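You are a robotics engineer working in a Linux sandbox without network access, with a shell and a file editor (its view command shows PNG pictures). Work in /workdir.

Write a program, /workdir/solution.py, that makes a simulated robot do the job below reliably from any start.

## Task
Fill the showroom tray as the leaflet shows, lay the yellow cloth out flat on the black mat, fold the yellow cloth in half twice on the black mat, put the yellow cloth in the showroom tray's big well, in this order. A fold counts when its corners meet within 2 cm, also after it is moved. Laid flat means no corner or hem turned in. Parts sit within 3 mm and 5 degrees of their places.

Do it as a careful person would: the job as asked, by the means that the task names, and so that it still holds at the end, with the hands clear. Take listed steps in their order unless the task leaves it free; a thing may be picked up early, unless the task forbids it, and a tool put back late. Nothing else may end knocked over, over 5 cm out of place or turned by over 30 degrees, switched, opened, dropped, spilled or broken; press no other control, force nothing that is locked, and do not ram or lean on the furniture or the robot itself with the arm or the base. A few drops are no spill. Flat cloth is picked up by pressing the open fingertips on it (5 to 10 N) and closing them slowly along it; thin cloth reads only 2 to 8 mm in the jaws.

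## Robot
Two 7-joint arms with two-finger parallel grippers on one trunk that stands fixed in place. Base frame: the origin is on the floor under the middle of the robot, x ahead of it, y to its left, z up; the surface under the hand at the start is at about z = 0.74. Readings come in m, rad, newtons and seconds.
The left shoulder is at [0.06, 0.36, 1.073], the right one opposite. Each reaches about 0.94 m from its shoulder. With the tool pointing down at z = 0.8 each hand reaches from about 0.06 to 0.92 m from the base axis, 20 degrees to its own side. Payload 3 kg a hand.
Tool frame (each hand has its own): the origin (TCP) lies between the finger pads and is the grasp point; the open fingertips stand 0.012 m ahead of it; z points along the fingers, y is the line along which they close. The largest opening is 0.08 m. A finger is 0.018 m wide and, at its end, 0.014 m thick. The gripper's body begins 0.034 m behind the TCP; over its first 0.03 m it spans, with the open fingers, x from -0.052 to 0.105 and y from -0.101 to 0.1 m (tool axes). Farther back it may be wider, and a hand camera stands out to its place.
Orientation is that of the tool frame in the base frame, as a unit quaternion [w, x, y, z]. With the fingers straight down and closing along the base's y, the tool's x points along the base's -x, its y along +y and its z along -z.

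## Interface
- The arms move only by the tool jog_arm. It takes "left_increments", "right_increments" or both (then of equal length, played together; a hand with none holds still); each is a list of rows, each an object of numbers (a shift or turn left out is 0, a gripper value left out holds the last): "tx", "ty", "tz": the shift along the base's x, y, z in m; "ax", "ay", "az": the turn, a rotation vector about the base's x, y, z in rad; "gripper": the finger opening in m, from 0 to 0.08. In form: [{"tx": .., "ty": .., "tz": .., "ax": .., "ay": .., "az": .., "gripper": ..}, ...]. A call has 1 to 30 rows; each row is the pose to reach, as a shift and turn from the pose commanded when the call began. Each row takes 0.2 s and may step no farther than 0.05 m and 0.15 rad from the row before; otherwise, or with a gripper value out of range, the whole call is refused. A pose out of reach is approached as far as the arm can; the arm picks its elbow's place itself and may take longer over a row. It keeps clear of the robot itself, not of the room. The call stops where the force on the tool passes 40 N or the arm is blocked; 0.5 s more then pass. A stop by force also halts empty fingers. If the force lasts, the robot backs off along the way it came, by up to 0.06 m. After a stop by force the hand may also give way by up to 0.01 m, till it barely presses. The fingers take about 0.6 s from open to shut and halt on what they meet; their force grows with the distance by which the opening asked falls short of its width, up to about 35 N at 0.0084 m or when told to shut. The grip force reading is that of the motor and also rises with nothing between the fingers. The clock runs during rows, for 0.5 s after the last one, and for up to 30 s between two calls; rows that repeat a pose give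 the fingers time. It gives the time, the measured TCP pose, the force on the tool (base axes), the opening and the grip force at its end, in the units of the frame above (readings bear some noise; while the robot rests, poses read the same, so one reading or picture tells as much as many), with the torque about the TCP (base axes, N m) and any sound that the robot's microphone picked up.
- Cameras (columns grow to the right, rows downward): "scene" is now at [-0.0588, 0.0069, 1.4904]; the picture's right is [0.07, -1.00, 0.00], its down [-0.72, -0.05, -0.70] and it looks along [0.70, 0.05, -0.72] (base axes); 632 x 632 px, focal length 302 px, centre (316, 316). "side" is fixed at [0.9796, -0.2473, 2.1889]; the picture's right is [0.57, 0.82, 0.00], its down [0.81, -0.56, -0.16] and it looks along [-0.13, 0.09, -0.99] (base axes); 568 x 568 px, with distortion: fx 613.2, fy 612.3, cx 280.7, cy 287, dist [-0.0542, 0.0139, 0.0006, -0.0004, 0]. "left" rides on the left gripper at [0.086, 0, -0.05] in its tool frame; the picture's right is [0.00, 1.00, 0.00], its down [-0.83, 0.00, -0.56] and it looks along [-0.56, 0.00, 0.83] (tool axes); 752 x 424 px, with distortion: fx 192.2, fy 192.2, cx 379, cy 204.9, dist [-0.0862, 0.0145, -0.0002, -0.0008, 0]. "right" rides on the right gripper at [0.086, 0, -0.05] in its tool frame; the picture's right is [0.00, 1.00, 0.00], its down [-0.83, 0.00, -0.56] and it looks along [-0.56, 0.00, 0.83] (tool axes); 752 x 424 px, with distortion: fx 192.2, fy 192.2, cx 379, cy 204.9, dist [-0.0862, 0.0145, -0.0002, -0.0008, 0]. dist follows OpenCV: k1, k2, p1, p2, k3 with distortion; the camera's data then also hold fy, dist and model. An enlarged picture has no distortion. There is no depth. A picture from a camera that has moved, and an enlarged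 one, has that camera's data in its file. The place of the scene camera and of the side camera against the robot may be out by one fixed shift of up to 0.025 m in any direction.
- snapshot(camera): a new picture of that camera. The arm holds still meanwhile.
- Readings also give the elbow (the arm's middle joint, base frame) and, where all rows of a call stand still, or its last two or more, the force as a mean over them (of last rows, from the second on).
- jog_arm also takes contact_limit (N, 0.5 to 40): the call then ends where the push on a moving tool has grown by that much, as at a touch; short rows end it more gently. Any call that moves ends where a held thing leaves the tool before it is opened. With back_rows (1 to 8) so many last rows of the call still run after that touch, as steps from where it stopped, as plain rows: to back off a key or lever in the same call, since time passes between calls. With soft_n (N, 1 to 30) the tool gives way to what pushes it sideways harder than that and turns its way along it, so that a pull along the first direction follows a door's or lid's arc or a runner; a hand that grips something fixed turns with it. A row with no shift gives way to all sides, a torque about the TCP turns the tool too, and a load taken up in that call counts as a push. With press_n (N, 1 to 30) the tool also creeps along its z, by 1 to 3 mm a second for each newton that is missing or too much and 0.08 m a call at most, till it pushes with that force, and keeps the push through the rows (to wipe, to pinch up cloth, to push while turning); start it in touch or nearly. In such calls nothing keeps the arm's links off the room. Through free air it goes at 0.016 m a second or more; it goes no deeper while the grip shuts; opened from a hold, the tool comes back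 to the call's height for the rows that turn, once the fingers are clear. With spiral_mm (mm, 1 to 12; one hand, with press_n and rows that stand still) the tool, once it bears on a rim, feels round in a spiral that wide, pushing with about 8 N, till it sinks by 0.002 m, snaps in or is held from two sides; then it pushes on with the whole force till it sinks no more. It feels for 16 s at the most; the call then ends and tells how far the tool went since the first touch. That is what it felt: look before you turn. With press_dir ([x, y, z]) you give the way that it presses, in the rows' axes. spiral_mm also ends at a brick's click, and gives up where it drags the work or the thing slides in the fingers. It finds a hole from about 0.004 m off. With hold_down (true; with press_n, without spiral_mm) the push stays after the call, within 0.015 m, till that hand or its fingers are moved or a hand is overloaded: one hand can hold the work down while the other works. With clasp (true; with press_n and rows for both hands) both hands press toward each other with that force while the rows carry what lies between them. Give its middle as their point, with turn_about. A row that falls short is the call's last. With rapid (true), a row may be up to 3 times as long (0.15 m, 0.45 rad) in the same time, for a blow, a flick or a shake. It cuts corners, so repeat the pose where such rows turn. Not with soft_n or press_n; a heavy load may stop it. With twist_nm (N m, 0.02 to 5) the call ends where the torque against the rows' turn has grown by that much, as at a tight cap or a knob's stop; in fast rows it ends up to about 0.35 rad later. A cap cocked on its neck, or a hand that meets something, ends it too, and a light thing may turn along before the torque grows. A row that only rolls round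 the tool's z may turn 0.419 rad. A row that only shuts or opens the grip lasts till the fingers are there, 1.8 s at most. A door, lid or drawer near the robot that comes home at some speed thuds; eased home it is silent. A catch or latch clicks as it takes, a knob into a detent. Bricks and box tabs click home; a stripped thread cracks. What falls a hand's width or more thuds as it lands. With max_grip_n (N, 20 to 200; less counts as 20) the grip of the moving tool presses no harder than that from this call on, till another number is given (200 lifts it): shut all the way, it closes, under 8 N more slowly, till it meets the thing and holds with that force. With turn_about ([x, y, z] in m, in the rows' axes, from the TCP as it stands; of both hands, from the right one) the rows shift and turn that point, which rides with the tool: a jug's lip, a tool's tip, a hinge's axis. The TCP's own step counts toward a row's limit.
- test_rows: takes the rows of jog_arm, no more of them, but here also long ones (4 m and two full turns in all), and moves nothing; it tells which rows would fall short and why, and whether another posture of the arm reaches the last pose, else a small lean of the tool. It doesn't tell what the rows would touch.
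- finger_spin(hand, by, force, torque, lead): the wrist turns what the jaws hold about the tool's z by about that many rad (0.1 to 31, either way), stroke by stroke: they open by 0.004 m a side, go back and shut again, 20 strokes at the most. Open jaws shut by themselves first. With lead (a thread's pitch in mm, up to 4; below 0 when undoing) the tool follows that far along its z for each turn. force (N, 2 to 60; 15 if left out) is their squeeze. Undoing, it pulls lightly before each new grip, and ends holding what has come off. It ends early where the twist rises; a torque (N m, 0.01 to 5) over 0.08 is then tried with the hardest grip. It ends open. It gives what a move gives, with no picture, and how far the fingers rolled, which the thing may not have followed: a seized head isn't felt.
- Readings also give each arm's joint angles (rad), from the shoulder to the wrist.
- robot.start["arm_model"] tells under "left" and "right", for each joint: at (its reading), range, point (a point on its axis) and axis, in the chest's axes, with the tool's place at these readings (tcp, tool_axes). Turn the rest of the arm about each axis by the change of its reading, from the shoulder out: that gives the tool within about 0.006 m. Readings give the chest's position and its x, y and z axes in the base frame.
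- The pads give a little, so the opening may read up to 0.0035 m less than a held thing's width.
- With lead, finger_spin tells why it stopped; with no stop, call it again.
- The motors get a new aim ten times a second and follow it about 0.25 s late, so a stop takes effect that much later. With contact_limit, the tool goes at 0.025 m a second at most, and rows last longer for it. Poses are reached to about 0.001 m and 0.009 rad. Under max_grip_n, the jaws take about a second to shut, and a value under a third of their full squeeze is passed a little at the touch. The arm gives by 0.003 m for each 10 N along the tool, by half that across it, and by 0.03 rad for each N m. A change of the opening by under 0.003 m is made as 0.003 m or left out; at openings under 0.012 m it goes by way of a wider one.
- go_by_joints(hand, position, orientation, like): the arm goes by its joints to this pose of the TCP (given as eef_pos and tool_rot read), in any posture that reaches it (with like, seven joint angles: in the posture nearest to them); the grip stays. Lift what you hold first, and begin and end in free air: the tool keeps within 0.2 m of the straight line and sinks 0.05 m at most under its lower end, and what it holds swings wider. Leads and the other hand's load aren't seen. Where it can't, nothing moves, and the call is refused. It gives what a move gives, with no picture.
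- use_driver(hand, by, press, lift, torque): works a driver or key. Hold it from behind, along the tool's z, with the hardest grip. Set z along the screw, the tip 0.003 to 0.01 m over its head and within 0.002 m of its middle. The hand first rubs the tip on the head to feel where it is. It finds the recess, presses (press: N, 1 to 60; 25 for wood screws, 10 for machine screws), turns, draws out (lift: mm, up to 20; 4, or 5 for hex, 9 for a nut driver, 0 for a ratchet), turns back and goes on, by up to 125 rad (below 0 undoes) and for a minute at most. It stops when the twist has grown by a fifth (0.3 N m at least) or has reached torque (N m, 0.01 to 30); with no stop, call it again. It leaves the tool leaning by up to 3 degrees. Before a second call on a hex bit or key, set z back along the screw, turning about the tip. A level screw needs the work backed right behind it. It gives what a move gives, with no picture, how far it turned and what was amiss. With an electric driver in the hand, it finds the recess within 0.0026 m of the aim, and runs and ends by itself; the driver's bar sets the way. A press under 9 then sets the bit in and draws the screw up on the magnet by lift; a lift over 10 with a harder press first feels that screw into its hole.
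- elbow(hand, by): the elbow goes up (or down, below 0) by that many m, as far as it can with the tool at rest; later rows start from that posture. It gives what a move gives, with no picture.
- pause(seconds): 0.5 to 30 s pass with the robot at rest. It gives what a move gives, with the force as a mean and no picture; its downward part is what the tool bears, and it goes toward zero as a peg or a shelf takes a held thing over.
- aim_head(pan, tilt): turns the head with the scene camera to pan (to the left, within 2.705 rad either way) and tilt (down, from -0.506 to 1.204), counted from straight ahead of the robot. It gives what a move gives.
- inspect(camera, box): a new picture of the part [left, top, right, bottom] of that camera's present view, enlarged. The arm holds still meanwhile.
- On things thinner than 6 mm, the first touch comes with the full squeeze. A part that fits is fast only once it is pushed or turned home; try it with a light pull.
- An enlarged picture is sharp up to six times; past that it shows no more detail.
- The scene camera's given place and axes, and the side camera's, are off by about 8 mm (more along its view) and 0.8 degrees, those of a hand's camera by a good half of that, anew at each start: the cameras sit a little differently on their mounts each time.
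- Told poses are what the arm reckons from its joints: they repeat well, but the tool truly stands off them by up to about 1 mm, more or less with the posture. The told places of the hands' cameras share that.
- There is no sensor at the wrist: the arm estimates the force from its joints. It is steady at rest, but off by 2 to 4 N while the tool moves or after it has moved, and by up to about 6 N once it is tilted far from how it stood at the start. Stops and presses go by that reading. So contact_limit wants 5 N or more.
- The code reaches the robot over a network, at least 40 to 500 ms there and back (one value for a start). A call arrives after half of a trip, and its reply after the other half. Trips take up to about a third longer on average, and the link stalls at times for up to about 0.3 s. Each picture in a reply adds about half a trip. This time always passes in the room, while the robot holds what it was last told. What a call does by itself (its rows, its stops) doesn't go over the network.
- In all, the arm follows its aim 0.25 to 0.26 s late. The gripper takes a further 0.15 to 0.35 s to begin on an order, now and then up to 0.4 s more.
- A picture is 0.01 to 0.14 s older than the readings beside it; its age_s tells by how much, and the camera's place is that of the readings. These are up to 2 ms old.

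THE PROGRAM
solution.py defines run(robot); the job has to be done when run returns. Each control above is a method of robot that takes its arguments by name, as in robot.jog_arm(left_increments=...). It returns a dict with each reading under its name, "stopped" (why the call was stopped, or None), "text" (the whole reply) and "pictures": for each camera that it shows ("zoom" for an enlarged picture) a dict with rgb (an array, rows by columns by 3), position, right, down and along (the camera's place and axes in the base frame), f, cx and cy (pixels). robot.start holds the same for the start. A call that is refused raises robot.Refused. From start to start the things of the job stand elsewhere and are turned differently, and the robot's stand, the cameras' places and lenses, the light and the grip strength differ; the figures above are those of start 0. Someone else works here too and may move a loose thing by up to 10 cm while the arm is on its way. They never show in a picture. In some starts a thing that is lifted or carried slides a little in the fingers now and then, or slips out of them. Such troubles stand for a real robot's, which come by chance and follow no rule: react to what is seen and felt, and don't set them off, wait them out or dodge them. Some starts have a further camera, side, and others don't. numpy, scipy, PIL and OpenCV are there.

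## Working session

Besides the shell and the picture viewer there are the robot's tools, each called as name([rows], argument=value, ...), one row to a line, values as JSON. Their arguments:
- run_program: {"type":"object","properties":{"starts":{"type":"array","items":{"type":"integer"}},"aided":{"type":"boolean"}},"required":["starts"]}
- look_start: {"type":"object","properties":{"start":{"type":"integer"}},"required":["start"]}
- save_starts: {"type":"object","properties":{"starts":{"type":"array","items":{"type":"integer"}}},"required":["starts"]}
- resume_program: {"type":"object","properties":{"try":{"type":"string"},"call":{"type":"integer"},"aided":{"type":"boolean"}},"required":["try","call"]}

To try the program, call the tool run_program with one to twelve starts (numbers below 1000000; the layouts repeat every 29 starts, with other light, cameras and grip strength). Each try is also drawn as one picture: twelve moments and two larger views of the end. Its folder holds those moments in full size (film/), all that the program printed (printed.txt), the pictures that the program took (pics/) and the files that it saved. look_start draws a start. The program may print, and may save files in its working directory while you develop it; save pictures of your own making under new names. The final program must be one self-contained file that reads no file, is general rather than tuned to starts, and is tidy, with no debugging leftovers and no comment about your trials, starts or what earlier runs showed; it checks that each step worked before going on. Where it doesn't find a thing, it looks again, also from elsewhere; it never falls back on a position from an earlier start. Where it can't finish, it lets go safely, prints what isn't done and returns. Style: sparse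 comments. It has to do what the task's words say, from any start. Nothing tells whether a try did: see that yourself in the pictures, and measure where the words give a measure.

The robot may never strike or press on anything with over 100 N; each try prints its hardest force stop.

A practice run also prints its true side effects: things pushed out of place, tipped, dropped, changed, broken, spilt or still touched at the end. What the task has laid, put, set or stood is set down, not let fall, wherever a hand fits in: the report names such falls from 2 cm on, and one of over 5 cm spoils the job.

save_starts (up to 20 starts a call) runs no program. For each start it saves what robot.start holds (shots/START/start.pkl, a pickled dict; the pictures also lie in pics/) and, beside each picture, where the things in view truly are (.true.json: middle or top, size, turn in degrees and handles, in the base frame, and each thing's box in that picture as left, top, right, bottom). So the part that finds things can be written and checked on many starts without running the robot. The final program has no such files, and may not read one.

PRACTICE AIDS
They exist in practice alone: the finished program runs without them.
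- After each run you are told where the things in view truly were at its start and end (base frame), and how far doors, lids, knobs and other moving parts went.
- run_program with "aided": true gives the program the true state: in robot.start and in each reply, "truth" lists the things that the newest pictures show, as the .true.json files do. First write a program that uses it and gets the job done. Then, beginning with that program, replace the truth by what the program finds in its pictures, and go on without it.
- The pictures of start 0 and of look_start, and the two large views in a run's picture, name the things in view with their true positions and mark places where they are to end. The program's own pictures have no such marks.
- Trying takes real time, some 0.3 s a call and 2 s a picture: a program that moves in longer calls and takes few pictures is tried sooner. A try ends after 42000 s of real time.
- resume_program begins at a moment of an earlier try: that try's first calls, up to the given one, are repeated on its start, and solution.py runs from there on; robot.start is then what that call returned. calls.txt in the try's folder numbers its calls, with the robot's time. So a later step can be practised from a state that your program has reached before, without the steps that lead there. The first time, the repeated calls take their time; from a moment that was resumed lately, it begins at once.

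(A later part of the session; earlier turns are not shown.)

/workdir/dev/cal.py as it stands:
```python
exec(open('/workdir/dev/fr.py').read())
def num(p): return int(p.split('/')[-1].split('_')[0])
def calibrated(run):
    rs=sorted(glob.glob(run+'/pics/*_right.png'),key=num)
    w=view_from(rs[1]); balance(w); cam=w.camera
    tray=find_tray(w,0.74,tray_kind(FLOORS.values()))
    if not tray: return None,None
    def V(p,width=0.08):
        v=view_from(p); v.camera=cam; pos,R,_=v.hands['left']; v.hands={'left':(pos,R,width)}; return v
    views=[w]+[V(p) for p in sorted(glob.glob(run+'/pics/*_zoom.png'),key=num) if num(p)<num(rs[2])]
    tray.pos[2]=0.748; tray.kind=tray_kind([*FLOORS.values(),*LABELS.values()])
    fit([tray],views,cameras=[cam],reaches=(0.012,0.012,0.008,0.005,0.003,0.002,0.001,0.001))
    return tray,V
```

```bash
cd /workdir && cat src/e_cloth.py | sed -n 1,380p
```

```text
# ---------------------------------------------------------------- seeing the cloth

SIDE, CELL, FRINGE = 0.27, 0.001, 0.002
AHEAD, LEFT = np.eye(2)
Tip = collections.namedtuple('Tip', 'pos inward merit index')
Nook = collections.namedtuple('Nook', 'pos out flaw')  # where two hems would meet, and how badly the cloth falls short there


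class Outline:
    """The rim of the yellow area that a view shows at this height, anticlockwise in steps of a millimetre.

    Its corners are the outermost points near right, far right, far left and near left.
    """

    def __init__(self, view, z, middle):
        grid = mesh(middle - 0.33, middle + 0.33, CELL)
        pixels = view.project(np.dstack([grid, np.full(grid.shape[:2], z)]))
        shown = view.sees(pixels, 1) & (sample(hand_mask(view), pixels) == 0)
        mask = ((sample(tint(view, 'yellow'), pixels) > 0.5) & shown).astype(np.uint8)
        mask = cv2.morphologyEx(mask, cv2.MORPH_CLOSE, np.ones((3, 3), np.uint8))
        rims = cv2.findContours(mask, cv2.RETR_EXTERNAL, cv2.CHAIN_APPROX_NONE)[0]
        rim = max(rims, key=cv2.contourArea, default=np.zeros((1, 1, 2), np.int32))
        self.arm, self.z, self.area = view.camera.arm, z, cv2.contourArea(rim) * CELL ** 2
        self.found = self.area > 0.004
        if not self.found:
            return
        self.middle = grid[cv2.drawContours(0 * mask, [rim], 0, 1, cv2.FILLED) > 0].mean(0)
        self.whole = ndimage.binary_erosion(shown, iterations=3)[rim[:, 0, 1], rim[:, 0, 0]].mean() > 0.98
        loop = grid[rim[:, 0, 1], rim[:, 0, 0]][np.arange(-1, len(rim))]
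        run = np.r_[0, np.cumsum(np.linalg.norm(np.diff(ndimage.gaussian_filter1d(loop, 1, axis=0), axis=0), axis=1))]
        self.points = np.stack([np.interp(np.arange(0, run[-1], CELL), run, loop[:, k]) for k in range(2)], -1)
        self.tips = [self.tip(view, k) for k in self.bends(14, 0.5)]
        axis = along(wrap(math.radians(cv2.minAreaRect((self.points / CELL).astype(np.float32))[2]), QUARTER))
        self.corners = np.array([self.points[np.argmax(self.points @ (ahead * axis + left * perp(axis)))]
                                 for ahead, left in ((-1, -1), (1, -1), (1, 1), (-1, 1))])
        hems = np.roll(self.corners, -1, axis=0) - self.corners
        depth = np.min([(self.points - a) @ perp(unit(hem)) for a, hem in zip(self.corners, hems)], axis=0)
        self.sides, self.dent, self.bulge = np.linalg.norm(hems, axis=1), depth.max(), -depth.min()
        self.across = unit(hems[1] - hems[3])
        self.ahead = -perp(self.across)

    def stretch(self, first, last):
        return self.points[np.arange(first, last + 1) % len(self.points)]

    def bends(self, reach, least):
        back, ahead = (np.roll(self.points, n, axis=0) - self.points for n in (reach, -reach))
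        turn = np.arctan2(ahead[:, 0] * back[:, 1] - ahead[:, 1] * back[:, 0], -(ahead * back).sum(1))
        return np.flatnonzero((turn > least) & (turn == ndimage.maximum_filter1d(turn, 2 * reach - 3, mode='wrap')))

    def tip(self, view, k):
        """A bend of the rim, with a merit that tells how much it looks like one of the cloth's own corners."""
        sides, rough = [], 0.0
        for points in (self.stretch(k + 3, k + 28), self.stretch(k - 28, k - 3)):
            _, spread, axes = np.linalg.svd(points - points.mean(0))
            sides.append(axes[0] * np.sign(axes[0] @ (points.mean(0) - self.points[k])))
            rough += spread[1] / 5
        blunt = math.acos(np.clip(sides[0] @ sides[1], -1, 1)) - QUARTER
        patch = self.points[k] + lattice(*[np.linspace(0.006, 0.036, 11)] * 2) @ np.array(sides)
        light = sample(cv2.blur(view.rgb[..., 0], (3, 3)), view.project(np.c_[patch, np.full(len(patch), self.z)]))
        shade = light.std() / max(light.mean(), 1)
        merit = math.exp(-(blunt / (0.5 if blunt > 0 else 1.0)) ** 2 - (rough / 0.004) ** 2 - (shade / 0.12) ** 2)
        return Tip(self.points[k], unit(sides[0] + sides[1]), merit, k)

    def edge_point(self, direction, start=None):
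        """Where a line from the middle leaves the cloth in this direction."""
        offsets = self.points - (self.middle if start is None else start)
        return self.points[np.argmax(offsets @ direction - 30 * np.abs(offsets @ perp(direction)))] - FRINGE * direction

    def against_square(self):
        """How far the rim lies inside the flat cloth that fits it best, and how it fills each corner of that."""
        half, nooks = SIDE / 2 + 0.0005, []
        place = optimize.least_squares(lambda p: rim_distance((self.points - p[:2]) @ rot_z(p[2])[:2, :2], (half, half), 0),
                                       [*self.middle, heading(self.ahead)], loss='cauchy', f_scale=0.002).x
        for k in range(4):
            axes = rot_z(place[2] + (k + 2) * QUARTER)[:2, :2]
            inside = half - (self.points - place[:2]) @ axes
            far = np.linalg.norm(inside, axis=1)
            near = inside[far < far.min() + 0.05]
            depth = (near - near.min(0)) @ unit([1, 1])
            blunt = np.ptp(near[depth < depth.min() + 0.006] @ unit([1, -1]))
            nooks.append(Nook(place[:2] + axes @ (half - near.min(0)), axes @ unit([1, 1]), far.min() + depth.min() + blunt / 4))
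        return -rim_distance(inside - half, (half, half), 0).min(), nooks

    def foothold(self, direction):
        """A spot far out in this direction, and an opening, at which both fingertips stand well on the cloth."""
        rim = self.points.astype(np.float32)
        for opening, ahead in itertools.product((0.07, 0.04, 0.01), np.arange(0.2, -0.01, -0.005)):
            spot, aside = self.middle + ahead * direction, (opening / 2 + 0.007) * perp(direction)
            if all(cv2.pointPolygonTest(rim, tuple(map(float, tip)), True) > 0.02 for tip in (spot - aside, spot + aside)):
                break
        return spot, opening


def top_corner(view, corner, out):
    """The corner of a packet's top layer, which is the smooth area that the first hem bounds."""
    grid = corner[:2] + mesh((-0.05, -0.04), (0.015, 0.04), CELL / 4) @ np.array([out, perp(out)])
    pixels = view.project(np.dstack([grid, np.full(grid.shape[:2], corner[2])]))
    slope = ndimage.gaussian_gradient_magnitude(np.log(sample(view.rgb, pixels).sum(-1) + 10.0), 1.2)
    inside = np.s_[:40, 120:200]
    marks = ndimage.label(slope > 0.012 + 2.5 * np.median(slope[inside]), np.ones((3, 3)))[0]
    smooth = (marks == 0) | (np.bincount(marks.ravel())[marks] < 25)
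    # A faint hem shows as a broken line, so the area spreads through wide openings only.
    areas = ndimage.label(ndimage.distance_transform_edt(smooth) > 10)[0]
    core = areas == 1 + np.bincount(areas[inside].ravel(), minlength=2)[1:].argmax()
    top = grid[ndimage.binary_dilation(core, iterations=18, mask=ndimage.binary_opening(smooth, iterations=3))]
    return max(top, key=out.dot, default=grid[0, 0])


def front_edge(view, mat, table):
    """How far ahead the table begins: at the sharpest straight step of colour on this side of the mat."""
    grid = mesh(mat.pos[:2] - [MAT.half[0] + 0.15, 0.15], mat.pos[:2] + [-MAT.half[0] - 0.018, 0.15], 0.002)
    pixels = view.project(np.dstack([grid, np.full(grid.shape[:2], table)]))
    colours = sample(view.rgb, pixels).astype(float)
    clear = view.sees(pixels, 1) & (sample(hand_mask(view), pixels) == 0) & (sample(tint(view, 'yellow'), pixels) < 0.1)
    steps = [norm(np.median(change[both], axis=0)) if both.sum() > 15 else 0
             for change, both in zip(colours[2:] - colours[:-2], clear[2:] & clear[:-2])]
    return [grid[np.argmax(steps), 0, 0] + 0.001] * (max(steps) > 20)


# ---------------------------------------------------------------- handling the cloth

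SPLAY = 0.28  # by which hands that work side by side lean apart
LEVEL = np.array([0, -1.5, 0])  # the tilt that points the fingers ahead
CLAMP = np.array([-QUARTER, -SPLAY, 0])  # the right hand's angles before that tilt
WAY_IN = (0.035, 0.07, 0.16, 0), (0.045, 0.07, 0.14, 0.5), (0.045, 0.06, 0.11, 1), (0.045, 0.015, -0.007, 1), (0, 0, -0.007, 1)
PLOUGH = (0, 0.002), (0.01, 0.002), (0.028, 0.008), (0.04, 0.005), (0.05, 0.002)
PACKET_OVER = 0.036  # how far the packet's corners hang over the table's edge to be clamped


class Hands:
    """Moves with cloth in the fingers. A grip is the fingertips' offset from the held middle, and the hand's angles."""

    def __init__(self, room):
        self.room, self.rig = room, room.rig
        self.surface, self.push = room.mat.pos[2], 0
        self.bench = np.array([room.mat.pos[0] - 0.05, max(0.03, room.tray.pos[1] + 0.27)])

    def toe(self, arm, spot, yaw, pitches):
        """The pose with the fingertips' lowest edge on this spot, at the first of these pitches in reach."""
        for pitch in pitches:
            toe = tool_rot([yaw, pitch, 0]) @ [-0.009 * np.sign(pitch), 0, TIP]
            pose = arm.unwrap(np.r_[at(spot, self.surface + 0.001) - toe, yaw, pitch, 0])
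            if min(arm.slack([pose, raised(pose, 0.05)])) > 0.008:
                return pose
        return None

    def held(self, grips, middle, rise, tilt=0 * UP):
        """Poses for these grips; a hand leans toward its shoulder as far as it must to get there."""
        poses = {}
        for arm, (offset, angles) in grips.items():
            point, axis = at(middle + offset, self.surface + rise), at(perp(along(arm.azimuth(middle + offset))), 0)
            for lean in np.arange(0, 0.31 + min(3 * rise, 0.4) + max(tilt @ axis, 0), 0.05):
                rot = rot_vec(-lean * axis) @ rot_vec(tilt) @ tool_rot(angles)
                poses[arm] = np.r_[point - TIP * rot[:, 2], tool_angles(rot, angles[0])]
                if arm.slack(poses[arm]) > 0.015:
                    break
        return poses

    def fits(self, poses):
        return all(pose is not None and arm.slack(pose) > 0.005 and
                   min(self.room.gaps(arm, raised(pose, 0.004), 0.04, self.room.parts).values()) > 0
                   for arm, pose in poses.items())

    def grips(self, arms):
        """The held middle and the grips, as the hands stand."""
        tips = {arm: (arm.pos + TIP * arm.rot[:, 2])[:2] for arm in arms}
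        middle = np.mean(list(tips.values()), axis=0)
        return middle, {arm: (tips[arm] - middle, arm.angles.copy()) for arm in arms}

    @staticmethod
    def turned(grips, by):
        return {arm: (rot_z(by)[:2, :2] @ offset, angles + [by, 0, 0]) for arm, (offset, angles) in grips.items()}

    def rise(self, arms, by=0.1):
        return self.rig.go({arm: [raised(arm.pose, min(by, 0.02)), raised(arm.pose, by)] for arm in arms}, speed=0.1)

    def withdraw(self):
        """Bring both hands up and well apart."""
        rig = self.rig
        low = [arm for arm in rig.arms if arm.pos[2] < self.surface + 0.1]
        if low:
            self.rise(low)
        line = (rig.left.pos - rig.right.pos)[:2]
        if line[1] < 0.3:
            rig.go({arm: [moved(arm.pose, arm.side * (0.02 * unit(line) + aside * LEFT), aside / 5) for aside in (0, 0.12)]
                    for arm in rig.arms})

    def approach(self, poses, opening):
        """Bring the open hands over these poses; tell whether they got there."""
        room, rig = self.room, self.rig
        self.withdraw()
        for arm in rig.arms:
            if arm not in poses:
                room.park(arm)
        for arm, pose in poses.items():
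            if not room.travel(arm, moved(pose, arm.side * 0.12 * LEFT * (len(poses) - 1), 0.13), opening):
                return False
        return rig.go({arm: [raised(pose, 0.06)] for arm, pose in poses.items()}, opening=opening)

    def land(self, poses, force):
        """Press the fingertips down with this force, over and above what the arms read in free air."""
        if not self.rig.go({arm: [raised(pose, 0.006)] for arm, pose in poses.items()}, speed=0.07):
            return False
        self.push = force + float(np.clip(max(arm.read('ft_force')[2] for arm in poses), 0, 5))
        for _ in range(3):
            self.press(poses, [next(iter(poses)).opening] * 5)
            note('landed', self.push, poses)
            if min(arm.read('ft_force')[2] for arm in poses) > self.push - 2.5:
                break
        return not self.rig.last['stopped']

    def jaws(self, arms, openings, shift=0 * UP, **options):
        rows = [dict(zip(('gripper', 'tx', 'ty', 'tz'), map(float, (opening, *(shift * k / len(openings))))))
                for k, opening in enumerate(openings, 1)]
        for arm in arms:
            arm.opening = float(openings[-1])
        return self.rig.jog(dict.fromkeys(arms, rows), max_grip_n=200, **options)

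    def press(self, arms, openings):
        return self.jaws(arms, openings, press_n=self.push, press_dir=[0, 0, -1])

    def rub(self, arm, *shifts):
        """Move the landed fingertips slowly along, pressing."""
        return arm.go(*[moved(arm.pose, shift) for shift in shifts], speed=0.025, press_n=self.push, press_dir=[0, 0, -1])

    def shut(self, arms):
        """Close the landed fingers slowly, and lift them clear."""
        if self.press(arms, np.r_[np.arange(next(iter(arms)).opening, 0, -0.005)[1:], 0, 0, 0])['stopped']:
            self.press(arms, [0] * 4)
        self.rise(arms, 0.012)
        note('pinched', *[arm.width for arm in arms])

    def pinch(self, poses, toward=None):
        """Gather the top layer between the fingertips; a hand that misses tries again, a little toward that point."""
        empty, opening = poses, 0.04
        if not self.approach(poses, opening):
            return False
        for force in (5.5, 7.5, 9):
            if not self.land(empty, force):
                break
            self.shut(empty)
            empty = {arm: pose if toward is None else moved(pose, 0.012 * unit(toward - pose[:2]))
                     for arm, pose in empty.items() if not self.holds(arm)}
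            if not empty:
                return True
            for arm in empty:
                arm.grip(opening)
        self.let_go(poses)
        return False

    @staticmethod
    def holds(arm):
        return 0.0008 < arm.width < 0.02

    def let_go(self, arms):
        self.jaws(arms, np.maximum((0.012, 0.02, 0.025, 0.025, 0.025), max(arm.opening for arm in arms)))
        self.rise(arms, 0.05)
        self.rig.go({arm: [raised(arm.pose, 0.05)] for arm in arms}, speed=0.05, opening=0.08)

    def carry(self, grips, *place, **options):
        """Take the held cloth to this middle, rise and tilt; if that fails, put it down."""
        poses = self.held(grips, *place)
        for _ in range(3):
            self.rig.go({arm: [pose] for arm, pose in poses.items()}, **options)
            if not all(map(self.holds, grips)):
                break
            if 'contact_limit' in options or all(norm(arm.pos - pose[:3]) < 0.015 for arm, pose in poses.items()):
                return True
            if not any(arm.lost for arm in grips):
                break
        note('carry failed', self.rig.last['stopped'], *[arm.width for arm in grips])
        self.put_down(list(grips))
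        return False

    def put_down(self, arms):
        """Feel the way down to the free part of the table with whatever is still held, and let go."""
        if any(map(self.holds, arms)):
            middle = self.grips(arms)[0]
            shift, drop = np.maximum(self.bench - middle, (-1, 0)), self.surface + 0.05 - min(arm.pos[2] for arm in arms)
            lift = (0.25 + drop) * (self.room.off_tray(middle) < 0.05)
            for step in (at(0 * shift, lift), at(shift + 0.04 * AHEAD, 0), at(-0.12 * AHEAD, drop - lift)):
                self.rig.go({arm: [arm.pose + np.r_[step, 0, 0, 0]] for arm in arms}, speed=0.05, contact_limit=12)
        self.let_go(arms)

    def lay(self, grips, end, way, length, tilt):
        """Lay the hanging cloth out behind the hands, which go that way to the end."""
        return self.follow(grips, end, way, (-length - 0.04, length + 0.01, tilt), (0.03 - length, length - 0.025, tilt),
                           (-0.025, 0.022, tilt / 2), (0, 0.009, 0))

    def follow(self, grips, origin, way, *path):
        """Carry the cloth through these steps: distance that way from the origin, rise, and tilt of the hands."""
        return all(self.carry(grips, origin + ahead * way, rise, tilt * at(perp(way), 0), speed=0.08) for ahead, rise, tilt in path)

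    def clamp(self, spot):
        """Take all layers that overhang the table's edge here between the level fingers of the right hand."""
        arm, brink = self.rig.right, np.array([self.room.front - 0.003, spot[1]])
        way_in = [self.held({arm: (-np.array(short), CLAMP)}, brink, rise, tilt * LEVEL)[arm] for *short, rise, tilt in WAY_IN]
        if arm.go(*way_in[:-1], speed=0.12, opening=0.08) and arm.go(way_in[-1], speed=0.04, contact_limit=12):
            note('open', self)
            # The lower finger draws back as it rises, so that it lifts the drooping corners without turning them under.
            self.jaws([arm], np.linspace(0.075, 0.02, 12), at(spot - brink, 0.008))
            self.jaws([arm], (0.015, 0.01, 0.005, 0, 0, 0))
            note('open', self)
            if self.holds(arm):
                return True
        arm.grip(0.08)
        arm.go(*[pose for pose in way_in[-2::-1] if pose[2] > arm.pos[2] - 0.02], speed=0.12)
        return False

    def hoist(self, arms, rise, aside=0.0):
        """Lift the clamped cloth, and turn the right hand's fingers down on the way; tell the held middle and the grips."""
        (middle, grips), right = self.grips(arms), self.rig.right
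        for ahead, up, tilt in ((0.01, 0.05, 1), (0.06, 0.12, 0.5), (0.1, rise, 0)):
            grips[right] = grips[right][0], tool_angles(rot_vec(tilt * LEVEL) @ tool_rot(CLAMP), CLAMP[0])
            if not self.carry(grips, middle + [ahead, aside * (1 - tilt) ** 3], up, speed=0.07):
                return middle, None
        return middle, grips

    def unclamp(self, arms, way, stroke=0.0):
        """Let go so that the clamped flap falls that way, pat it down, and stroke its upper layers out this far."""
        right = self.rig.right
        flap = moved(right.pose, 0.018 * way, -0.004)
        self.jaws(arms, (0.012, 0.02, 0.03, 0.03, 0.03))
        note('open', self)
        self.rig.go({arm: [moved(arm.pose, ahead * way * (arm is right), up) for ahead, up in ((0.015, 0.01), (0.035, 0.05))]
                     for arm in arms}, speed=0.04)
        note('open', self)
        self.rig.go({arm: [raised(flap, 0.054) if arm is right else moved(arm.pose, 0.04 * LEFT)] for arm in arms}, speed=0.04, opening=0)
        self.land({right: flap}, 4)
        note('open', self)
        if stroke:
            self.rub(right, stroke * way)
        right.go(raised(right.pose, 0.05), speed=0.05)
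        self.jaws(arms, [0.08])

    def slide(self, spot, opening, shift):
        """Draw the cloth along under the open fingertips."""
        for pitch, arm, turn in itertools.product((0, 0.15, 0.3, 0.45, 0.6), self.rig.arms, (0, math.pi)):
            start, end = (self.toe(arm, p, heading(shift) + turn, [pitch]) for p in (spot, spot + shift + 0.008 * unit(shift)))
            if self.fits({arm: start}) and self.fits({arm: end}) and abs(start[3] - end[3]) < 1:
                if not (self.approach({arm: start}, opening) and self.land({arm: start}, 4.5)):
                    return False
                self.rub(arm, shift + 0.008 * unit(shift), shift)
                return self.rise([arm], 0.06)
        return False


class Folder(Hands):
    def __init__(self, room):
        super().__init__(room)
        self.where = room.mat.pos[:2]
        self.home, self.mat_corner = self.where - [0.03, 0.033], self.where - MAT.half[:2]
        self.rucks, self.missed, self.areas, self.uncurled = [], [], [], []
        self.folds = self.moves = self.lays = self.packets = 0
        self.over_edge = self.laid = self.folded = False
        self.chance = np.random.default_rng(0)

    # -- looking

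    def view_of(self, spot):
        """A picture from straight above, clear of the fingers."""
        room, rig = self.room, self.rig
        arm = rig.left if spot[1] > room.tray.pos[1] + 0.2 else rig.right
        self.withdraw()
        room.park(rig.other(arm))
        yaw = arm.azimuth(spot) - 1.3 * (arm is rig.right)
        eye = at(spot - 0.1 * along(yaw), self.surface + 0.35)
        room.travel(arm, np.r_[eye - tool_rot([yaw, 0.6, 0]) @ LENS_PLACE, yaw, 0.6, 0], 0.08)
        return arm.camera.zoom(cube(at(spot, self.surface), [0.24, 0.24, 0]))

    def look(self):
        room = self.room
        for self.where in (self.where, room.mat.pos[:2], self.bench, room.tray.pos[:2]):
            for _ in range(3):
                view = self.view_of(self.where)
                cloth = Outline(view, room.floor(self.where) + 0.004, self.where)
                room.fronts += front_edge(view, room.mat, room.table)
                if not cloth.found:
```

```bash
cd /workdir && cat src/e_cloth.py | sed -n 380,760p; cat src/f_main.py; cat dev/stages.py dev/fin.py
```

```text
                if not cloth.found:
                    break
                off, self.where = norm(cloth.middle - self.where), cloth.middle
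                if cloth.whole and off < 0.1:
                    break
            if cloth.found:
                note('look', cloth, self)
                return cloth
        raise Trouble('the cloth was not found')

    def hanging(self, middle, rise):
        """The length and the area of the cloth as it hangs from the hands, seen from the head."""
        points = lattice([middle[0]], middle[1] + np.arange(-0.2, 0.2, 0.004), self.surface + np.arange(rise, 0, -0.004))
        view = self.rig.head.zoom(points)
        mask = sample(tint(view, 'yellow'), view.project(points)).reshape(100, -1) > 0.5
        note('hanging', view)
        return 0.004 * np.sum(mask.sum(0) > 10), 0.004 ** 2 * mask.sum()

    # -- laying it flat

    def pairs(self, cloth):
        """Ways to take two tips of the cloth: (merit, spots for the left and the right hand, side that they lie on)."""
        heap = cloth.area < 0.36 * SIDE ** 2
        for a, b in itertools.permutations(cloth.tips, 2):
            line, span = unit(a.pos - b.pos), norm(a.pos - b.pos)
            way = np.sign((cloth.middle - a.pos) @ perp(line))
            # A pinch at the very tip would crease the corner for good.
            spots = np.array([tip.pos + (0.025 if heap else 0.038) * tip.inward + 0.007 * way * perp(line) for tip in (a, b)])
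            if norm(spots[0] - spots[1]) < 0.095 or abs(wrap(heading(spots[0] - spots[1]) - 1.75)) > 1.15:
                continue
            first, last = (a.index, b.index)[::-int(way)]
            between = cloth.stretch(first, last + len(cloth.points) * (last < first))
            notch = np.max((between - a.pos) @ perp(line) * way)
            spoilt = sum(norm(spot - other) < 0.035 for spot in spots for other in self.rucks + self.missed)
            hem = math.exp(-((len(between) * CELL - SIDE) / 0.035) ** 2) * (cloth.area > 0.4 * SIDE ** 2)
            merit = a.merit + b.merit + (1 + hem) * math.sqrt(a.merit * b.merit) + (1 + 20 * heap) * min(span, SIDE) + 0.5 * hem - \
                25 * notch - 0.5 * (way > 0) - 0.4 * spoilt - 3 * (span > 0.3 and cloth.area > 0.7 * SIDE ** 2)
            yield merit + self.chance.normal(0, 0.2 * (len(self.areas) > 4)), spots, way

    def stance(self, spots):
        """Poses of both hands on these spots, back to back, if there are any."""
        line = spots[0] - spots[1]
        for skew in (0, -0.25, 0.25, -0.5, 0.5, -0.7, 0.7):
            yaw, room = heading(line) + skew, norm(line) * math.cos(skew)
            poses = {arm: self.toe(arm, spot, yaw + math.pi * (arm.side < 0), (0, -0.15, -0.3)[2 * (room < 0.19):])
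                     for arm, spot in zip(self.rig.arms, spots)}
            if room > 0.094 and abs(wrap(yaw - 1.75)) < 1 and self.fits(poses):
                return poses
        return None

    def choose(self, cloth):
        """The best pair of tips, with the shift that first brings it within reach."""
        options = []
        for merit, spots, way in sorted(self.pairs(cloth), key=lambda pair: -pair[0])[:8]:
            toward = self.bench - spots.mean(0)
            shifts = [size * unit(toward) for size in np.r_[0, np.arange(0.04, norm(toward) + 0.04, 0.03)]]
            shift = next((shift for shift in shifts if self.stance(spots + 0.7 * shift)), None)
            if shift is not None:
                options.append((merit - 0.5 * (1 + self.moves) ** 2 * shift.any(), spots, way, shift))
        return max(options, key=lambda option: option[0], default=None)

    def spread(self, cloth):
        """Take two tips, pull the cloth taut between them and lay it out."""
        rig, arms, choice = self.rig, self.rig.arms, self.choose(cloth)
        heaped = max(self.areas[-2:] + [cloth.area]) < (0.43 if len(self.areas) < 5 else 0.5) * SIDE ** 2
        if choice is None or heaped and len(self.areas) > 1:
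            return self.fetch(cloth)
        spots, way, shift = choice[1:]
        note('pair', round(choice[0], 2), *spots, way, shift)
        if shift.any():
            return self.move(cloth, shift)
        if not self.pinch(self.stance(spots), toward=cloth.middle):
            return self.missed.extend(spots)
        middle, grips = self.grips(arms)

        def apart(width, spacing):
            return {arm: (arm.side * spacing / 2 * LEFT, np.array([arm.side * QUARTER, -0.3 * (width < 0.19), 0]))
                    for arm in arms}

        width = 2 * norm(grips[rig.left][0]) - 0.003
        self.areas.append(cloth.area)
        self.where, self.rucks, self.missed, self.uncurled, self.moves = self.bench, [], [], [], 0
        if not (self.carry(grips, middle, 0.12, speed=0.15) and self.carry(apart(width, width), self.bench, 0.3) and
                self.carry(apart(width, 0.36), self.bench, 0.3, speed=0.025, contact_limit=5)):
            return None
        width = 2 * norm(self.grips(arms)[1][rig.left][0]) - 0.008
        length, area = self.hanging(self.bench, 0.3)
        note('taut', round(width, 3), round(length, 3), round(area / SIDE ** 2, 2))
        grips = apart(width, width)
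        # Held by a whole hem, it is let go over the table's edge, where the pinched rucks fall open.
        self.over_edge = not self.over_edge and way < 0 and 0.18 < width < SIDE and area > 0.66 * SIDE ** 2 and length > 0.18
        if self.over_edge:
            end, way, tilt = np.array([self.room.front - 0.03, self.home[1]]), -AHEAD, 0.6
            self.lays += 1
        else:
            ends = [np.array([self.room.front + ahead, self.bench[1] + max(0, width / 2 - 0.13)]) for ahead in np.arange(0.3, 0.23, -0.01)]
            end, way, tilt = next((end for end in ends if self.fits(self.held(grips, end, 0.009))), ends[-1]), AHEAD, 0
            self.rucks = [end + offset for offset, _ in grips.values()]
        self.where = end - 0.11 * way
        if self.lay(grips, end, way, np.clip(length, 0.21, 0.25), tilt):
            self.let_go(arms)
        return None

    def move(self, cloth, shift):
        """Draw the whole cloth along by its leading side."""
        self.moves += 1
        if self.moves < 6 and self.slide(*cloth.foothold(unit(shift)), shift):
            self.where, self.rucks = cloth.middle + shift, [ruck + shift for ruck in self.rucks]
        else:
            self.fetch(cloth)

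    def fetch(self, cloth):
        """Lift the cloth by one tip, so that its folds fall open, and lay it out where both hands get at it."""
        tips = [(tip.merit, tip.pos + 0.038 * tip.inward) for tip in cloth.tips] + [(0, cloth.middle)]
        tips.sort(key=lambda tip: sum(norm(tip[1] - other) < 0.03 for other in self.missed) - tip[0])
        arms = self.rig.arms[::1 if cloth.middle[1] > self.bench[1] - 0.08 else -1]
        for (_, spot), arm, turn in itertools.product(tips, arms, (0, 0.8, 1.6, 2.4)):
            square = heading(spot - cloth.middle) + turn
            pose = self.toe(arm, spot, square, (0, 0.3, 0.6))
            if pose is not None:
                pose[2] += self.room.floor(spot) - self.room.table
            if self.fits({arm: pose}):
                break
        else:
            raise Trouble('the cloth is out of reach')
        note('fetch', arm.name, spot)
        if not self.pinch({arm: pose}, toward=cloth.middle):
            return self.missed.append(spot)
        middle, grips = self.grips([arm])
        end = np.array([self.room.front + 0.13, self.bench[1] + 0.185 + 0.035 * arm.side])
        upright = {arm: (0 * end, arm.angles * [1, 0, 0])}
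        upright[arm][1][0] = arm.azimuth(end) + arm.side * np.clip(arm.side * (arm.angles[0] - arm.azimuth(middle)), 1, 4)
        self.where, self.rucks, self.missed, self.areas, self.moves = end - 0.18 * LEFT, [end], [], [], 0
        if self.carry(grips, middle, 0.2, speed=0.12) and self.carry(grips, end - 0.37 * LEFT, 0.38, speed=0.15) and \
                self.lay(upright, end, LEFT, 0.33, 0):
            self.let_go([arm])
        return None

    def uncurl(self, cloth, k):
        """Plough a corner open that is curled in on top, and bend its crease the other way with a half pinch."""
        self.moves = 0
        for _ in range(3):
            nook = cloth.against_square()[1][k]
            for pitch, arm, side in itertools.product((0, 0.15, 0.3), self.rig.arms, (1, -1)):
                start, end = ({arm: self.toe(arm, nook.pos - inside * nook.out, heading(side * perp(nook.out)), [pitch])}
                              for inside in (0.069, 0.019))
                if self.fits(start) and self.fits(end):
                    if self.approach(start, 0.024) and self.land(start, 4):
                        arm.go(*[moved(arm.pose, far * nook.out, up) for far, up in PLOUGH], speed=0.02)
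                        self.press([arm], [0.024] * 6)
                        self.press([arm], (0.021, 0.017, 0.014, 0.014, 0.014))
                        self.rise([arm], 0.06)
                    return
            self.move(cloth, -0.06 * AHEAD)
            cloth = self.look()

    # -- folding

    def fold_once(self, cloth):
        """Lift the flat cloth by the middles of its side hems, and lay it down doubled."""
        across, spots = cloth.across, {}
        for arm, middle in zip(self.rig.arms, (cloth.corners[2:].mean(0), cloth.corners[:2].mean(0))):
            spot = cloth.edge_point(arm.side * across, middle) - arm.side * 0.008 * across
            spots[arm] = spot + perp(across) * ((middle - spot) @ perp(across))
        nearer = unit(np.minimum(self.mat_corner - (0.02, 0.03) - cloth.points.min(0), (0, -0.01)))
        for far in np.arange(0, 0.1, 0.005):
            poses = {arm: self.toe(arm, spot + far * nearer, heading(arm.side * across), (0, -0.15, -0.3, -0.35))
                     for arm, spot in spots.items()}
            if self.fits(poses):
                break
        if far:
            return self.move(cloth, (far + 0.008) * nearer)
        if not self.pinch(poses):
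            return None
        middle, grips = self.grips(poses)
        square, brink = self.turned(grips, QUARTER - heading(across)), self.room.front - 0.035 - self.home[0]
        self.where = self.home
        self.over_edge = self.laid = self.folded = self.moves = False
        # Drawn up over the table's edge, the two layers lie down without a tuck.
        if self.carry(grips, middle, 0.145, speed=0.12) and \
                self.follow(square, self.home, AHEAD, (brink, 0.145, 0), (brink, 0.05, 0.15), (-0.04, 0.022, 0.3), (0, 0.009, 0.3)):
            self.rig.pause(1.5)
            self.take_end(square)
        return None

    def take_end(self, grips):
        """Lay the strip with its left corners over the table's edge, and bring the right hand round to those."""
        room, (left, right), way = self.room, self.rig.arms, along(QUARTER / 2)
        corner = np.array([room.front - 0.032, max(0.08, room.tray.pos[1] + 0.395)])
        end = corner + 0.122 * way - SIDE / 2 * perp(way)
        for share in np.linspace(0, 1, 4):
            slant = self.turned(grips, share * heading(way))
            slant[left] = slant[left][0] * (1 - 0.04 * share), np.array([QUARTER, -SPLAY, 0])
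            if not self.carry(slant, (1 - share) * (self.home - 0.07 * AHEAD) + share * (end - 0.25 * way), 0.14, speed=0.1):
                return
        self.where = end - SIDE / 4 * way
        if not self.follow(slant, end, way, (-0.13, 0.095, 0.1), (-0.035, 0.03, 0.15), (0, 0.011, 0.1)):
            return
        self.let_go([right])
        over = self.held({right: (0 * way, CLAMP)}, corner - [0, 0.065], 0.16)[right]
        right.go(level(right.pose, over[2]), over)
        for _ in range(2):
            strip = Outline(right.camera.zoom(cube(at(corner + 0.05 * AHEAD, self.surface), [0.07, 0.1, 0])), self.surface, corner)
            if not strip.found:
                break
            a, b = (strip.edge_point(side * LEFT, np.array([room.front + 0.004, corner[1]])) for side in (1, -1))
            corner = (a + b) / 2 + perp(a - b) / 2 + 0.004 * LEFT
            note('corner', LAST[0], corner, corner)
            if self.clamp(np.array([room.front - 0.006, corner[1]])):
                middle, grips = self.hoist([left, right], 0.26)
                return grips and self.fold_again(grips, corner - middle, -perp(way))
        self.let_go([left])

    def lying_corner(self, arm, near, outward):
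        """The corner on the mat that lies farthest out this way, and how far from it another layer's corner shows."""
        grid = mesh(near - 0.05, near + 0.05, CELL)
        points = np.dstack([grid, np.full(grid.shape[:2], self.surface + 0.002)])
        view = arm.camera.zoom(points)
        cloth = grid[ndimage.binary_opening(sample(tint(view, 'yellow'), view.project(points)) > 0.5)]
        out = cloth @ outward
        corner = cloth[out > out.max() - 0.006].mean(0) + 0.004 * outward if len(cloth) else near
        note('corner', view, near, corner)
        strip = Outline(view, self.surface + 0.002, near)
        tips = [tip for tip in strip.points[strip.bends(8, 0.8)] if view.sees(view.project(at(tip, strip.z)), 15)] if strip.found else []
        return corner, max((norm(tip - corner) for tip in tips if norm(tip - corner) < 0.045), default=0)

    def fold_again(self, grips, corner, length):
        """Draw the hanging strip's free end over the table's edge onto the mat, and bring the held end down onto it.

        The held corner's offset and the strip's lengthwise direction are those at which it was taken.
        """
        way, start = along(-0.33), np.maximum(self.mat_corner + [0.035, 0.14], 0.14)
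        self.where = start + 0.07 * way
        if not self.follow(self.turned(grips, heading(way) - heading(length)), start, way, (-0.135, 0.26, 0), (-0.135, 0.035, 0),
                           (0.08, 0.035, 0), (0.175, 0.12, 0), (0.115, 0.117, 0)):
            return
        (left, _), (right, split) = (self.lying_corner(arm, start + 0.025 * way + arm.side * SIDE / 4 * perp(way),
                                                       unit(arm.side * perp(way) - way)) for arm in grips)
        way = unit(way - 2 * perp(unit(left - right)))
        turn = heading(way) - heading(length) + 0.06
        note('turn', heading(way), corner, 'split', round(split * 1000))
        end = right + 0.002 * perp(way) - rot_z(turn)[:2, :2] @ (corner + 0.003 * LEFT)
        if self.follow(self.turned(grips, turn), end, way, (0.027, 0.045, -0.1), (0.009, 0.016, -0.15)):
            self.unclamp(grips, -along(turn))
            self.folds, self.packets = 2 * (split < 0.018 + 0.003 * self.packets), self.packets + 1

    def dress(self, cloth, k, shift):
        """Stroke the packet's upper layers out by this shift, toward its corner k."""
        arm, spot = cloth.arm, cloth.corners[k] - shift + 0.03 * unit(cloth.middle - cloth.corners[k])
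        for pitch, turn in itertools.product((0, 0.2, 0.4), (-1, 1, 0, 2)):
            pose = self.toe(arm, spot, heading(shift) + turn * QUARTER, [pitch])
            poses = {arm: None if pose is None else raised(pose, cloth.z + 0.004 - self.surface)}
            if self.fits(poses):
                if self.approach(poses, 0) and self.land(poses, 4):
                    self.rub(arm, shift)
                self.rise([arm], 0.06)
                return

    def shove(self, cloth, by):
        """Push the packet this much nearer to the table's edge; the fingers lean over its fold, so that it can't buckle."""
        arm, way = self.rig.left, unit(cloth.ahead + AHEAD)
        spot = cloth.edge_point(way, cloth.middle - 0.01 * LEFT) + 0.03 * way
        poses = {arm: self.toe(arm, spot, max(-0.4, arm.azimuth(spot) - 0.25), [0.65])}
        if self.fits(poses) and self.approach(poses, 0.07) and self.land(poses, 4):
            start = raised(arm.pose, 0.0015)
            arm.go(start, moved(start, -(by / way[0] + 0.034) * way), speed=0.03)
            note('shoved', self)
            arm.go(raised(arm.pose, 0.004), moved(arm.pose, 0.03 * way, 0.008), speed=0.03)
            self.where = cloth.middle - by * way

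    def loose_corner(self, cloth):
        """Where the packet's four corners would be if they didn't droop over the table's edge."""
        hem = cloth.edge_point(-LEFT, np.maximum(cloth.corners[0] + 0.015 * AHEAD, (self.room.front + 0.004, -1)))
        way = unit(hem - cloth.corners[1] - 0.1 * unit(cloth.corners[2] - cloth.corners[3]))
        return hem + way * ((cloth.corners[3] - hem) @ way)

    def stow(self, cloth, corner):
        """Take the packet by its four corners where they overhang, and lay it out in the big well."""
        room, arm, way = self.room, self.rig.right, along(self.room.tray.yaw + 0.72)
        spot = np.minimum(corner + 0.031 * unit(cloth.corners[2] - corner), (room.front - 0.006, 1))
        grips = {arm: (0 * way, np.array([heading(way) - QUARTER, max(heading(cloth.middle - spot) - SPLAY, -0.2), 0]))}
        note('stow', spot, grips[arm][1])
        if self.approach(self.held({arm: (0 * way, CLAMP)}, spot - WAY_IN[0][:2], 0.1), 0.08) and self.clamp(spot) and \
                self.hoist([arm], 0.21, min(0, 0.17 - spot[1]))[1]:
            self.where = room.tray.pos[:2]
            if self.follow(grips, self.where, way, (-0.11, 0.21, 0), (-0.11, 0.18, 0), (-0.07, 0.148, 0.1),
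                           (0.027, 0.045, 0.2), (0.052, 0.02, 0.2)):
                self.unclamp([arm], way, 0.006)

    # -- the whole

    @staticmethod
    def measures(cloth, side, short, long, dent, bulge):
        """Whether the cloth lies as a neat square of this size."""
        return side - short < cloth.sides.min() and cloth.sides.max() < side + long and cloth.dent < dent and cloth.bulge < bulge

    def shortfall(self, cloth, k):
        """By how much and which way the top layer falls short of the packet's corner k, in a slanting look."""
        corner, out = at(cloth.corners[k], cloth.z), unit(cloth.corners[k] - cloth.corners[k - 2])
        target = corner - at(0.017 * out, 0)
        if not self.room.aim(cloth.arm, target, [target + at(far * out, 0.17) for far in (0.15, 0.11, 0.07)]):
            return SIDE * out
        top = top_corner(cloth.arm.camera.zoom(cube(target, [0.04, 0.04, 0.01])), corner, out)
        rim = cloth.points[np.linalg.norm(cloth.points - corner[:2], axis=1) < 0.03]
        gap = max((way * ((rim - top) @ way).max() for way in map(along, heading(out) + np.linspace(-0.6, 0.6, 7))), key=norm)
        note('meet', norm(gap), gap)
        return gap

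    def corners_meet(self, cloth, k, slack):
        """Whether the layers end together at the packet's corner k, if need be after a stroke or two.

        The slack is how far a top corner seems to fall short there just by standing up.
        """
        gaps = [self.shortfall(cloth, k)]
        while norm(gaps[-1]) > slack + 0.0075 and len(gaps) < 3:
            self.dress(cloth, k, min(norm(gaps[-1]) - slack, 0.015) * unit(gaps[-1]))
            cloth = self.look()
            gaps.append(self.shortfall(cloth, k))
        # A stroke takes the hidden layers along only half as far as the top one.
        gain = min(max(map(norm, gaps)) - norm(gaps[-1]), 0.015 * (len(gaps) - 1))
        return norm(gaps[-1]) + gain / 2 < slack + 0.0135 + 0.0015 * self.packets

    def on_mat(self, cloth):
        return self.room.off_mat(cloth.points).max() < 0.008 * bool(self.folds)

    def in_well(self, cloth):
        """Whether the packet lies in the big well, with no corner of it tucked under."""
        points = (cloth.points - self.room.tray.pos[:2]) @ self.room.tray.rot[:2, :2]
        return rim_distance(points, (0.087, 0.089), 0).max() < 0.01 and cloth.sides.min() > 0.099

    def finish(self):
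        for _ in range(120):
            cloth = self.look()
            play = (0.043, 0.018, 0.01, 0.023) if self.folded else (0.025, 0.018, 0.008, 0.016)
            if self.folds == 2 and self.measures(cloth, SIDE / 2, *play):
                if self.in_well(cloth) and self.corners_meet(cloth, 2, 0.005):
                    return
                self.folded = self.folded or self.on_mat(cloth) and self.corners_meet(cloth, 0, 0.0105)
                if self.folded and self.moves < 5 and self.room.off_mat(cloth.middle) < 0.03:
                    corner = self.loose_corner(cloth)
                    short = min(PACKET_OVER + corner[0], cloth.middle[0] - 0.04) - self.room.front
                    self.moves += 1
                    if short < 0.012:
                        self.stow(cloth, corner)
                    else:
                        self.shove(cloth, short + 0.01 * (self.moves > 2))
                    continue
            self.work_on(cloth)
        raise Trouble('the cloth would not come right')

    def work_on(self, cloth):
        """The next step with a cloth that is no neat packet."""
        inset, nooks = cloth.against_square()
        # A big tuck mostly falls open when the cloth is laid again, so it is only worked on if it stays.
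        lays = np.clip(self.lays, 1, 3)
        out = inset < 0.011 + 0.003 * lays and max(nook.flaw for nook in nooks) < 0.03 + 0.012 * lays and \
            cloth.area > SIDE ** 2 and abs(heading(cloth.ahead)) < 0.3
        # A corner that has been handled much keeps some waves.
        turned = [k for k, nook in enumerate(nooks) if nook.flaw > 0.0225 + 0.0005 * self.lays + 0.002 * (k in self.uncurled)]
        curled = [k for k in turned if k not in self.uncurled]
        flat = out and inset < 0.009 and not turned
        self.folds, self.laid = 0, flat and (self.laid or self.on_mat(cloth))
        if self.laid:
            self.fold_once(cloth)
        elif self.room.off_tray(cloth.points).min() < 0:
            self.fetch(cloth)
        elif cloth.points[:, 0].min() < self.room.front + 0.004:
            self.move(cloth, max(0.06, self.home[0] + SIDE / 2 - cloth.edge_point(AHEAD)[0]) * AHEAD)
        elif out and curled:
            self.uncurled.append(curled[0])
            self.uncurl(cloth, curled[0])
        elif flat:
            self.move(cloth, self.mat_corner + 0.012 - cloth.points.min(0))
        else:
            self.spread(cloth)


# ---------------------------------------------------------------- the job

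def fill_tray(room):
    room.find_tray()
    room.find_leaflet()
    room.locate(STOCK)
    room.calibrate()
    room.find_mat()
    Filler(room).fill()


def fold_cloth(room):
    Folder(room).finish()


def clear_hands(room):
    """Set down whatever is still held, and take both hands up and away."""
    for arm in room.rig.arms:
        if arm.opening == 0:
            arm.go(level(arm.pose, room.table + TIP), speed=0.025, contact_limit=7)
            arm.grip(min(arm.width + 0.012, 0.08))
        if arm.pos[2] < room.table + 0.15:
            arm.go(level(arm.pose, room.table + 0.16), speed=0.1)
    for arm in room.rig.arms * bool(room.tray):
        room.park(arm)


def run(robot):
    room = Room(Rig(robot))
    left = ['fill the showroom tray', 'lay the cloth flat, fold it twice and put it in the big well']
    try:
        for step in (fill_tray, fold_cloth):
            step(room)
            left.pop(0)
    except (Trouble, robot.Refused) as trouble:
        print(f"Not done: {'; '.join(left)} ({trouble})")
    clear_hands(room)
"""Top views of the last flat state, the packet on the mat and the packet in the well, for unaided runs."""
import sys, glob, json, numpy as np, cv2
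def top(png, mid, z, half, cell):
    d=json.load(open(png[:-4]+'.json')); d=d.get('camera',d) if isinstance(d.get('camera'),dict) else d
    im=cv2.imread(png); n=int(2*half/cell)
    xs=mid[0]+half-np.arange(n)*cell; ys=mid[1]+half-np.arange(n)*cell
    P=np.stack(np.broadcast_arrays(xs[:,None],ys[None,:],z),-1)-np.array(d['position'])
    q=P@np.array([d['right'],d['down'],d['along']]).T
    u=q[...,0]/q[...,2]*d['f']+d['cx']; v=q[...,1]/q[...,2]*d.get('fy',d['f'])+d['cy']
    return cv2.remap(im,u.astype(np.float32),v.astype(np.float32),cv2.INTER_LINEAR), d
def yellow(im):
    h=cv2.cvtColor(im,cv2.COLOR_BGR2HSV); return (h[...,0]>17)&(h[...,0]<35)&(h[...,1]>110)&(h[...,2]>60)
def looks(run):
    out=[]
    for png in sorted(glob.glob(run+'/pics/*_zoom.png'),key=lambda p:int(p.split('/')[-1].split('_')[0])):
        d=json.load(open(png[:-4]+'.json'))
        if abs(d['position'][2]-1.092)>0.006 or d['along'][2]>-0.8: continue
        mid=np.array(d['position'][:2])+[0.08,0]
        im,_=top(png,mid,0.746,0.35,0.004); m=yellow(im)
        if m.sum()*0.004**2<0.006: continue
        r,c=np.nonzero(m); out.append((png,np.array([mid[0]+0.35-r.mean()*0.004,mid[1]+0.35-c.mean()*0.004]),m.sum()*0.004**2/0.27**2))
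    return out
if __name__=='__main__':
    tiles=[]
    for run in sys.argv[2:]:
        L=looks(run); k=max(i for i,l in enumerate(L) if l[2]>0.95)
        print(run,len(L),[(l[0].split('/')[-1][:-9],round(l[2],2)) for l in L[max(k-1,0):]])
        a=top(L[k][0],L[k][1],0.746,0.19,0.001)[0]
        b=np.vstack([top(L[j][0],L[j][1],0.748,0.095,0.001)[0] for j in (k+1,-1)])
        t=np.hstack([a,b]); cv2.putText(t,run.split('start')[-1],(4,16),0,0.6,(0,0,255),2); tiles.append(t)
    while len(tiles)%3: tiles.append(0*tiles[0])
    cv2.imwrite(sys.argv[1],np.vstack([np.hstack(tiles[i:i+3]) for i in range(0,len(tiles),3)]))
exec(open('/workdir/dev/cal.py').read())
def final_looks(run):
    tray,V=calibrated(run)
    zs=sorted(glob.glob(run+'/pics/*_zoom.png'),key=num)
    out=[]
    for a,b in zip(zs[-9:-1],zs[-8:]):
        va,vb=V(a),V(b)
        if va.eye[2]>1.07 and abs(vb.eye[2]-0.925)<0.015 and norm(va.eye[:2]-tray.pos[:2])<0.15:
            cloth=Outline(va,0.752,tray.pos[:2])
            if cloth.found: out.append((f'{run[5:8]}/{run[14:]}/{num(b)}',cloth,vb,va))
    return out
if __name__=='__main__':
    from multiprocessing import Pool
    def one(run):
        T=[]
        for name,cloth,view,_ in final_looks(run):
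            corner,out=at(cloth.corners[2],cloth.z),unit(cloth.corners[2]-cloth.corners[0])
            top=top_corner(view,corner,out)
            rim=cloth.points[np.linalg.norm(cloth.points-corner[:2],axis=1)<0.03]
            gap=max((way*((rim-top)@way).max() for way in map(along,heading(out)+np.linspace(-0.6,0.6,7))),key=norm)
            im=view.rgb[...,::-1].copy(); c=view.project(corner).astype(int)
            cv2.circle(im,tuple(view.project(at(top,cloth.z)).astype(int)),4,(255,0,0),-1); cv2.circle(im,tuple(c),3,(0,0,255),-1)
            im=cv2.getRectSubPix(im,(240,200),(float(c[0]+30),float(c[1]+70)))
            cv2.putText(im,f'{name} {1000*norm(gap):.0f}',(2,14),0,0.5,(255,255,255),1); T.append(im)
        return T
    T=sum(Pool(4).map(one,sys.argv[2:]),[])
    while len(T)%8: T.append(0*T[0])
    cv2.imwrite(sys.argv[1],np.vstack([np.hstack(T[i:i+8]) for i in range(0,len(T),8)]))
```

```bash
cd /workdir && timeout 500 python3 dev/stages.py /tmp/st129.jpg runs/129_start28[3-9] runs/129_start29[0-4] 2>&1 | cut -c1-330; python3 -c "
import cv2
im=cv2.imread('/tmp/st129.jpg'); print(im.shape)
cv2.imwrite('/tmp/st129s.jpg',cv2.resize(im,None,fx=0.8,fy=0.8,interpolation=cv2.INTER_AREA),[1,80])"
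```

```text
runs/129_start283 10 [('428', np.float64(0.77)), ('439', np.float64(1.07)), ('495', np.float64(0.29)), ('512', np.float64(0.27)), ('542', np.float64(0.28))]
runs/129_start284 10 [('415', np.float64(1.02)), ('428', np.float64(1.01)), ('486', np.float64(0.29)), ('501', np.float64(0.27)), ('529', np.float64(0.27)), ('541', np.float64(0.27))]
runs/129_start285 9 [('467', np.float64(0.68)), ('478', np.float64(0.99)), ('536', np.float64(0.27)), ('551', np.float64(0.26)), ('580', np.float64(0.28))]
runs/129_start286 121 [('2452', np.float64(1.02)), ('2466', np.float64(1.03)), ('2520', np.float64(0.27)), ('2533', np.float64(0.28)), ('2548', np.float64(0.28)), ('2563', np.float64(0.27)), ('2592', np.float64(0.3)), ('2604', np.float64(0.28))]
runs/129_start287 25 [('748', np.float64(1.0)), ('758', np.float64(0.99)), ('814', np.float64(0.26)), ('830', np.float64(0.25)), ('860', np.float64(0.27)), ('873', np.float64(0.27))]
runs/129_start288 9 [('427', np.float64(0.73)), ('436', np.float64(1.02)), ('493', np.float64(0.27)), ('509', np.float64(0.25)), ('539', np.float64(0.26)), ('551', np.float64(0.26))]
runs/129_start289 20 [('617', np.float64(1.05)), ('626', np.float64(1.06)), ('682', np.float64(0.29)), ('699', np.float64(0.27)), ('728', np.float64(0.29)), ('740', np.float64(0.28)), ('752', np.float64(0.3))]
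runs/129_start290 9 [('409', np.float64(0.74)), ('419', np.float64(1.01)), ('476', np.float64(0.27)), ('493', np.float64(0.25)), ('502', np.float64(0.25)), ('532', np.float64(0.27))]
runs/129_start291 29 [('760', np.float64(0.72)), ('771', np.float64(1.02)), ('828', np.float64(0.28)), ('842', np.float64(0.28)), ('859', np.float64(0.27)), ('869', np.float64(0.27)), ('898', np.float64(0.27)), ('910', np.float64(0.27))]
runs/129_start292 18 [('613', np.float64(0.97)), ('625', np.float64(0.98)), ('681', np.float64(0.26)), ('695', np.float64(0.25)), ('724', np.float64(0.27))]
runs/129_start293 56 [('1249', np.float64(0.69)), ('1258', np.float64(1.0)), ('1314', np.float64(0.25)), ('1327', np.float64(0.24)), ('1357', np.float64(0.27))]
runs/129_start294 29 [('846', np.float64(1.07)), ('855', np.float64(1.08)), ('912', np.float64(0.29)), ('928', np.float64(0.26)), ('938', np.float64(0.26)), ('968', np.float64(0.28)), ('980', np.float64(0.28))]
(1520, 1710, 3)
```

```bash
cd /workdir && timeout 300 python3 dev/fin.py /tmp/fin129.jpg runs/129_start28[3-9] runs/129_start29[0-4]; ls runs/129_start284; tail -5 runs/129_start284/calls.txt; ls runs/129_start284/pics | grep png | sort -n | tail -16
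```

```text
calls.txt
film
film.png
pics
printed.txt
solution.py
488 961.6 s inspect
489 965.9 s jog_arm
490 966.0 s inspect
491 967.2 s jog_arm
492 969.2 s jog_arm
369_zoom.png
381_zoom.png
394_zoom.png
406_zoom.png
415_zoom.png
428_zoom.png
454_zoom.png
468_zoom.png
469_zoom.png
486_zoom.png
489_zoom.png
501_zoom.png
529_zoom.png
531_zoom.png
541_zoom.png
543_zoom.png
```

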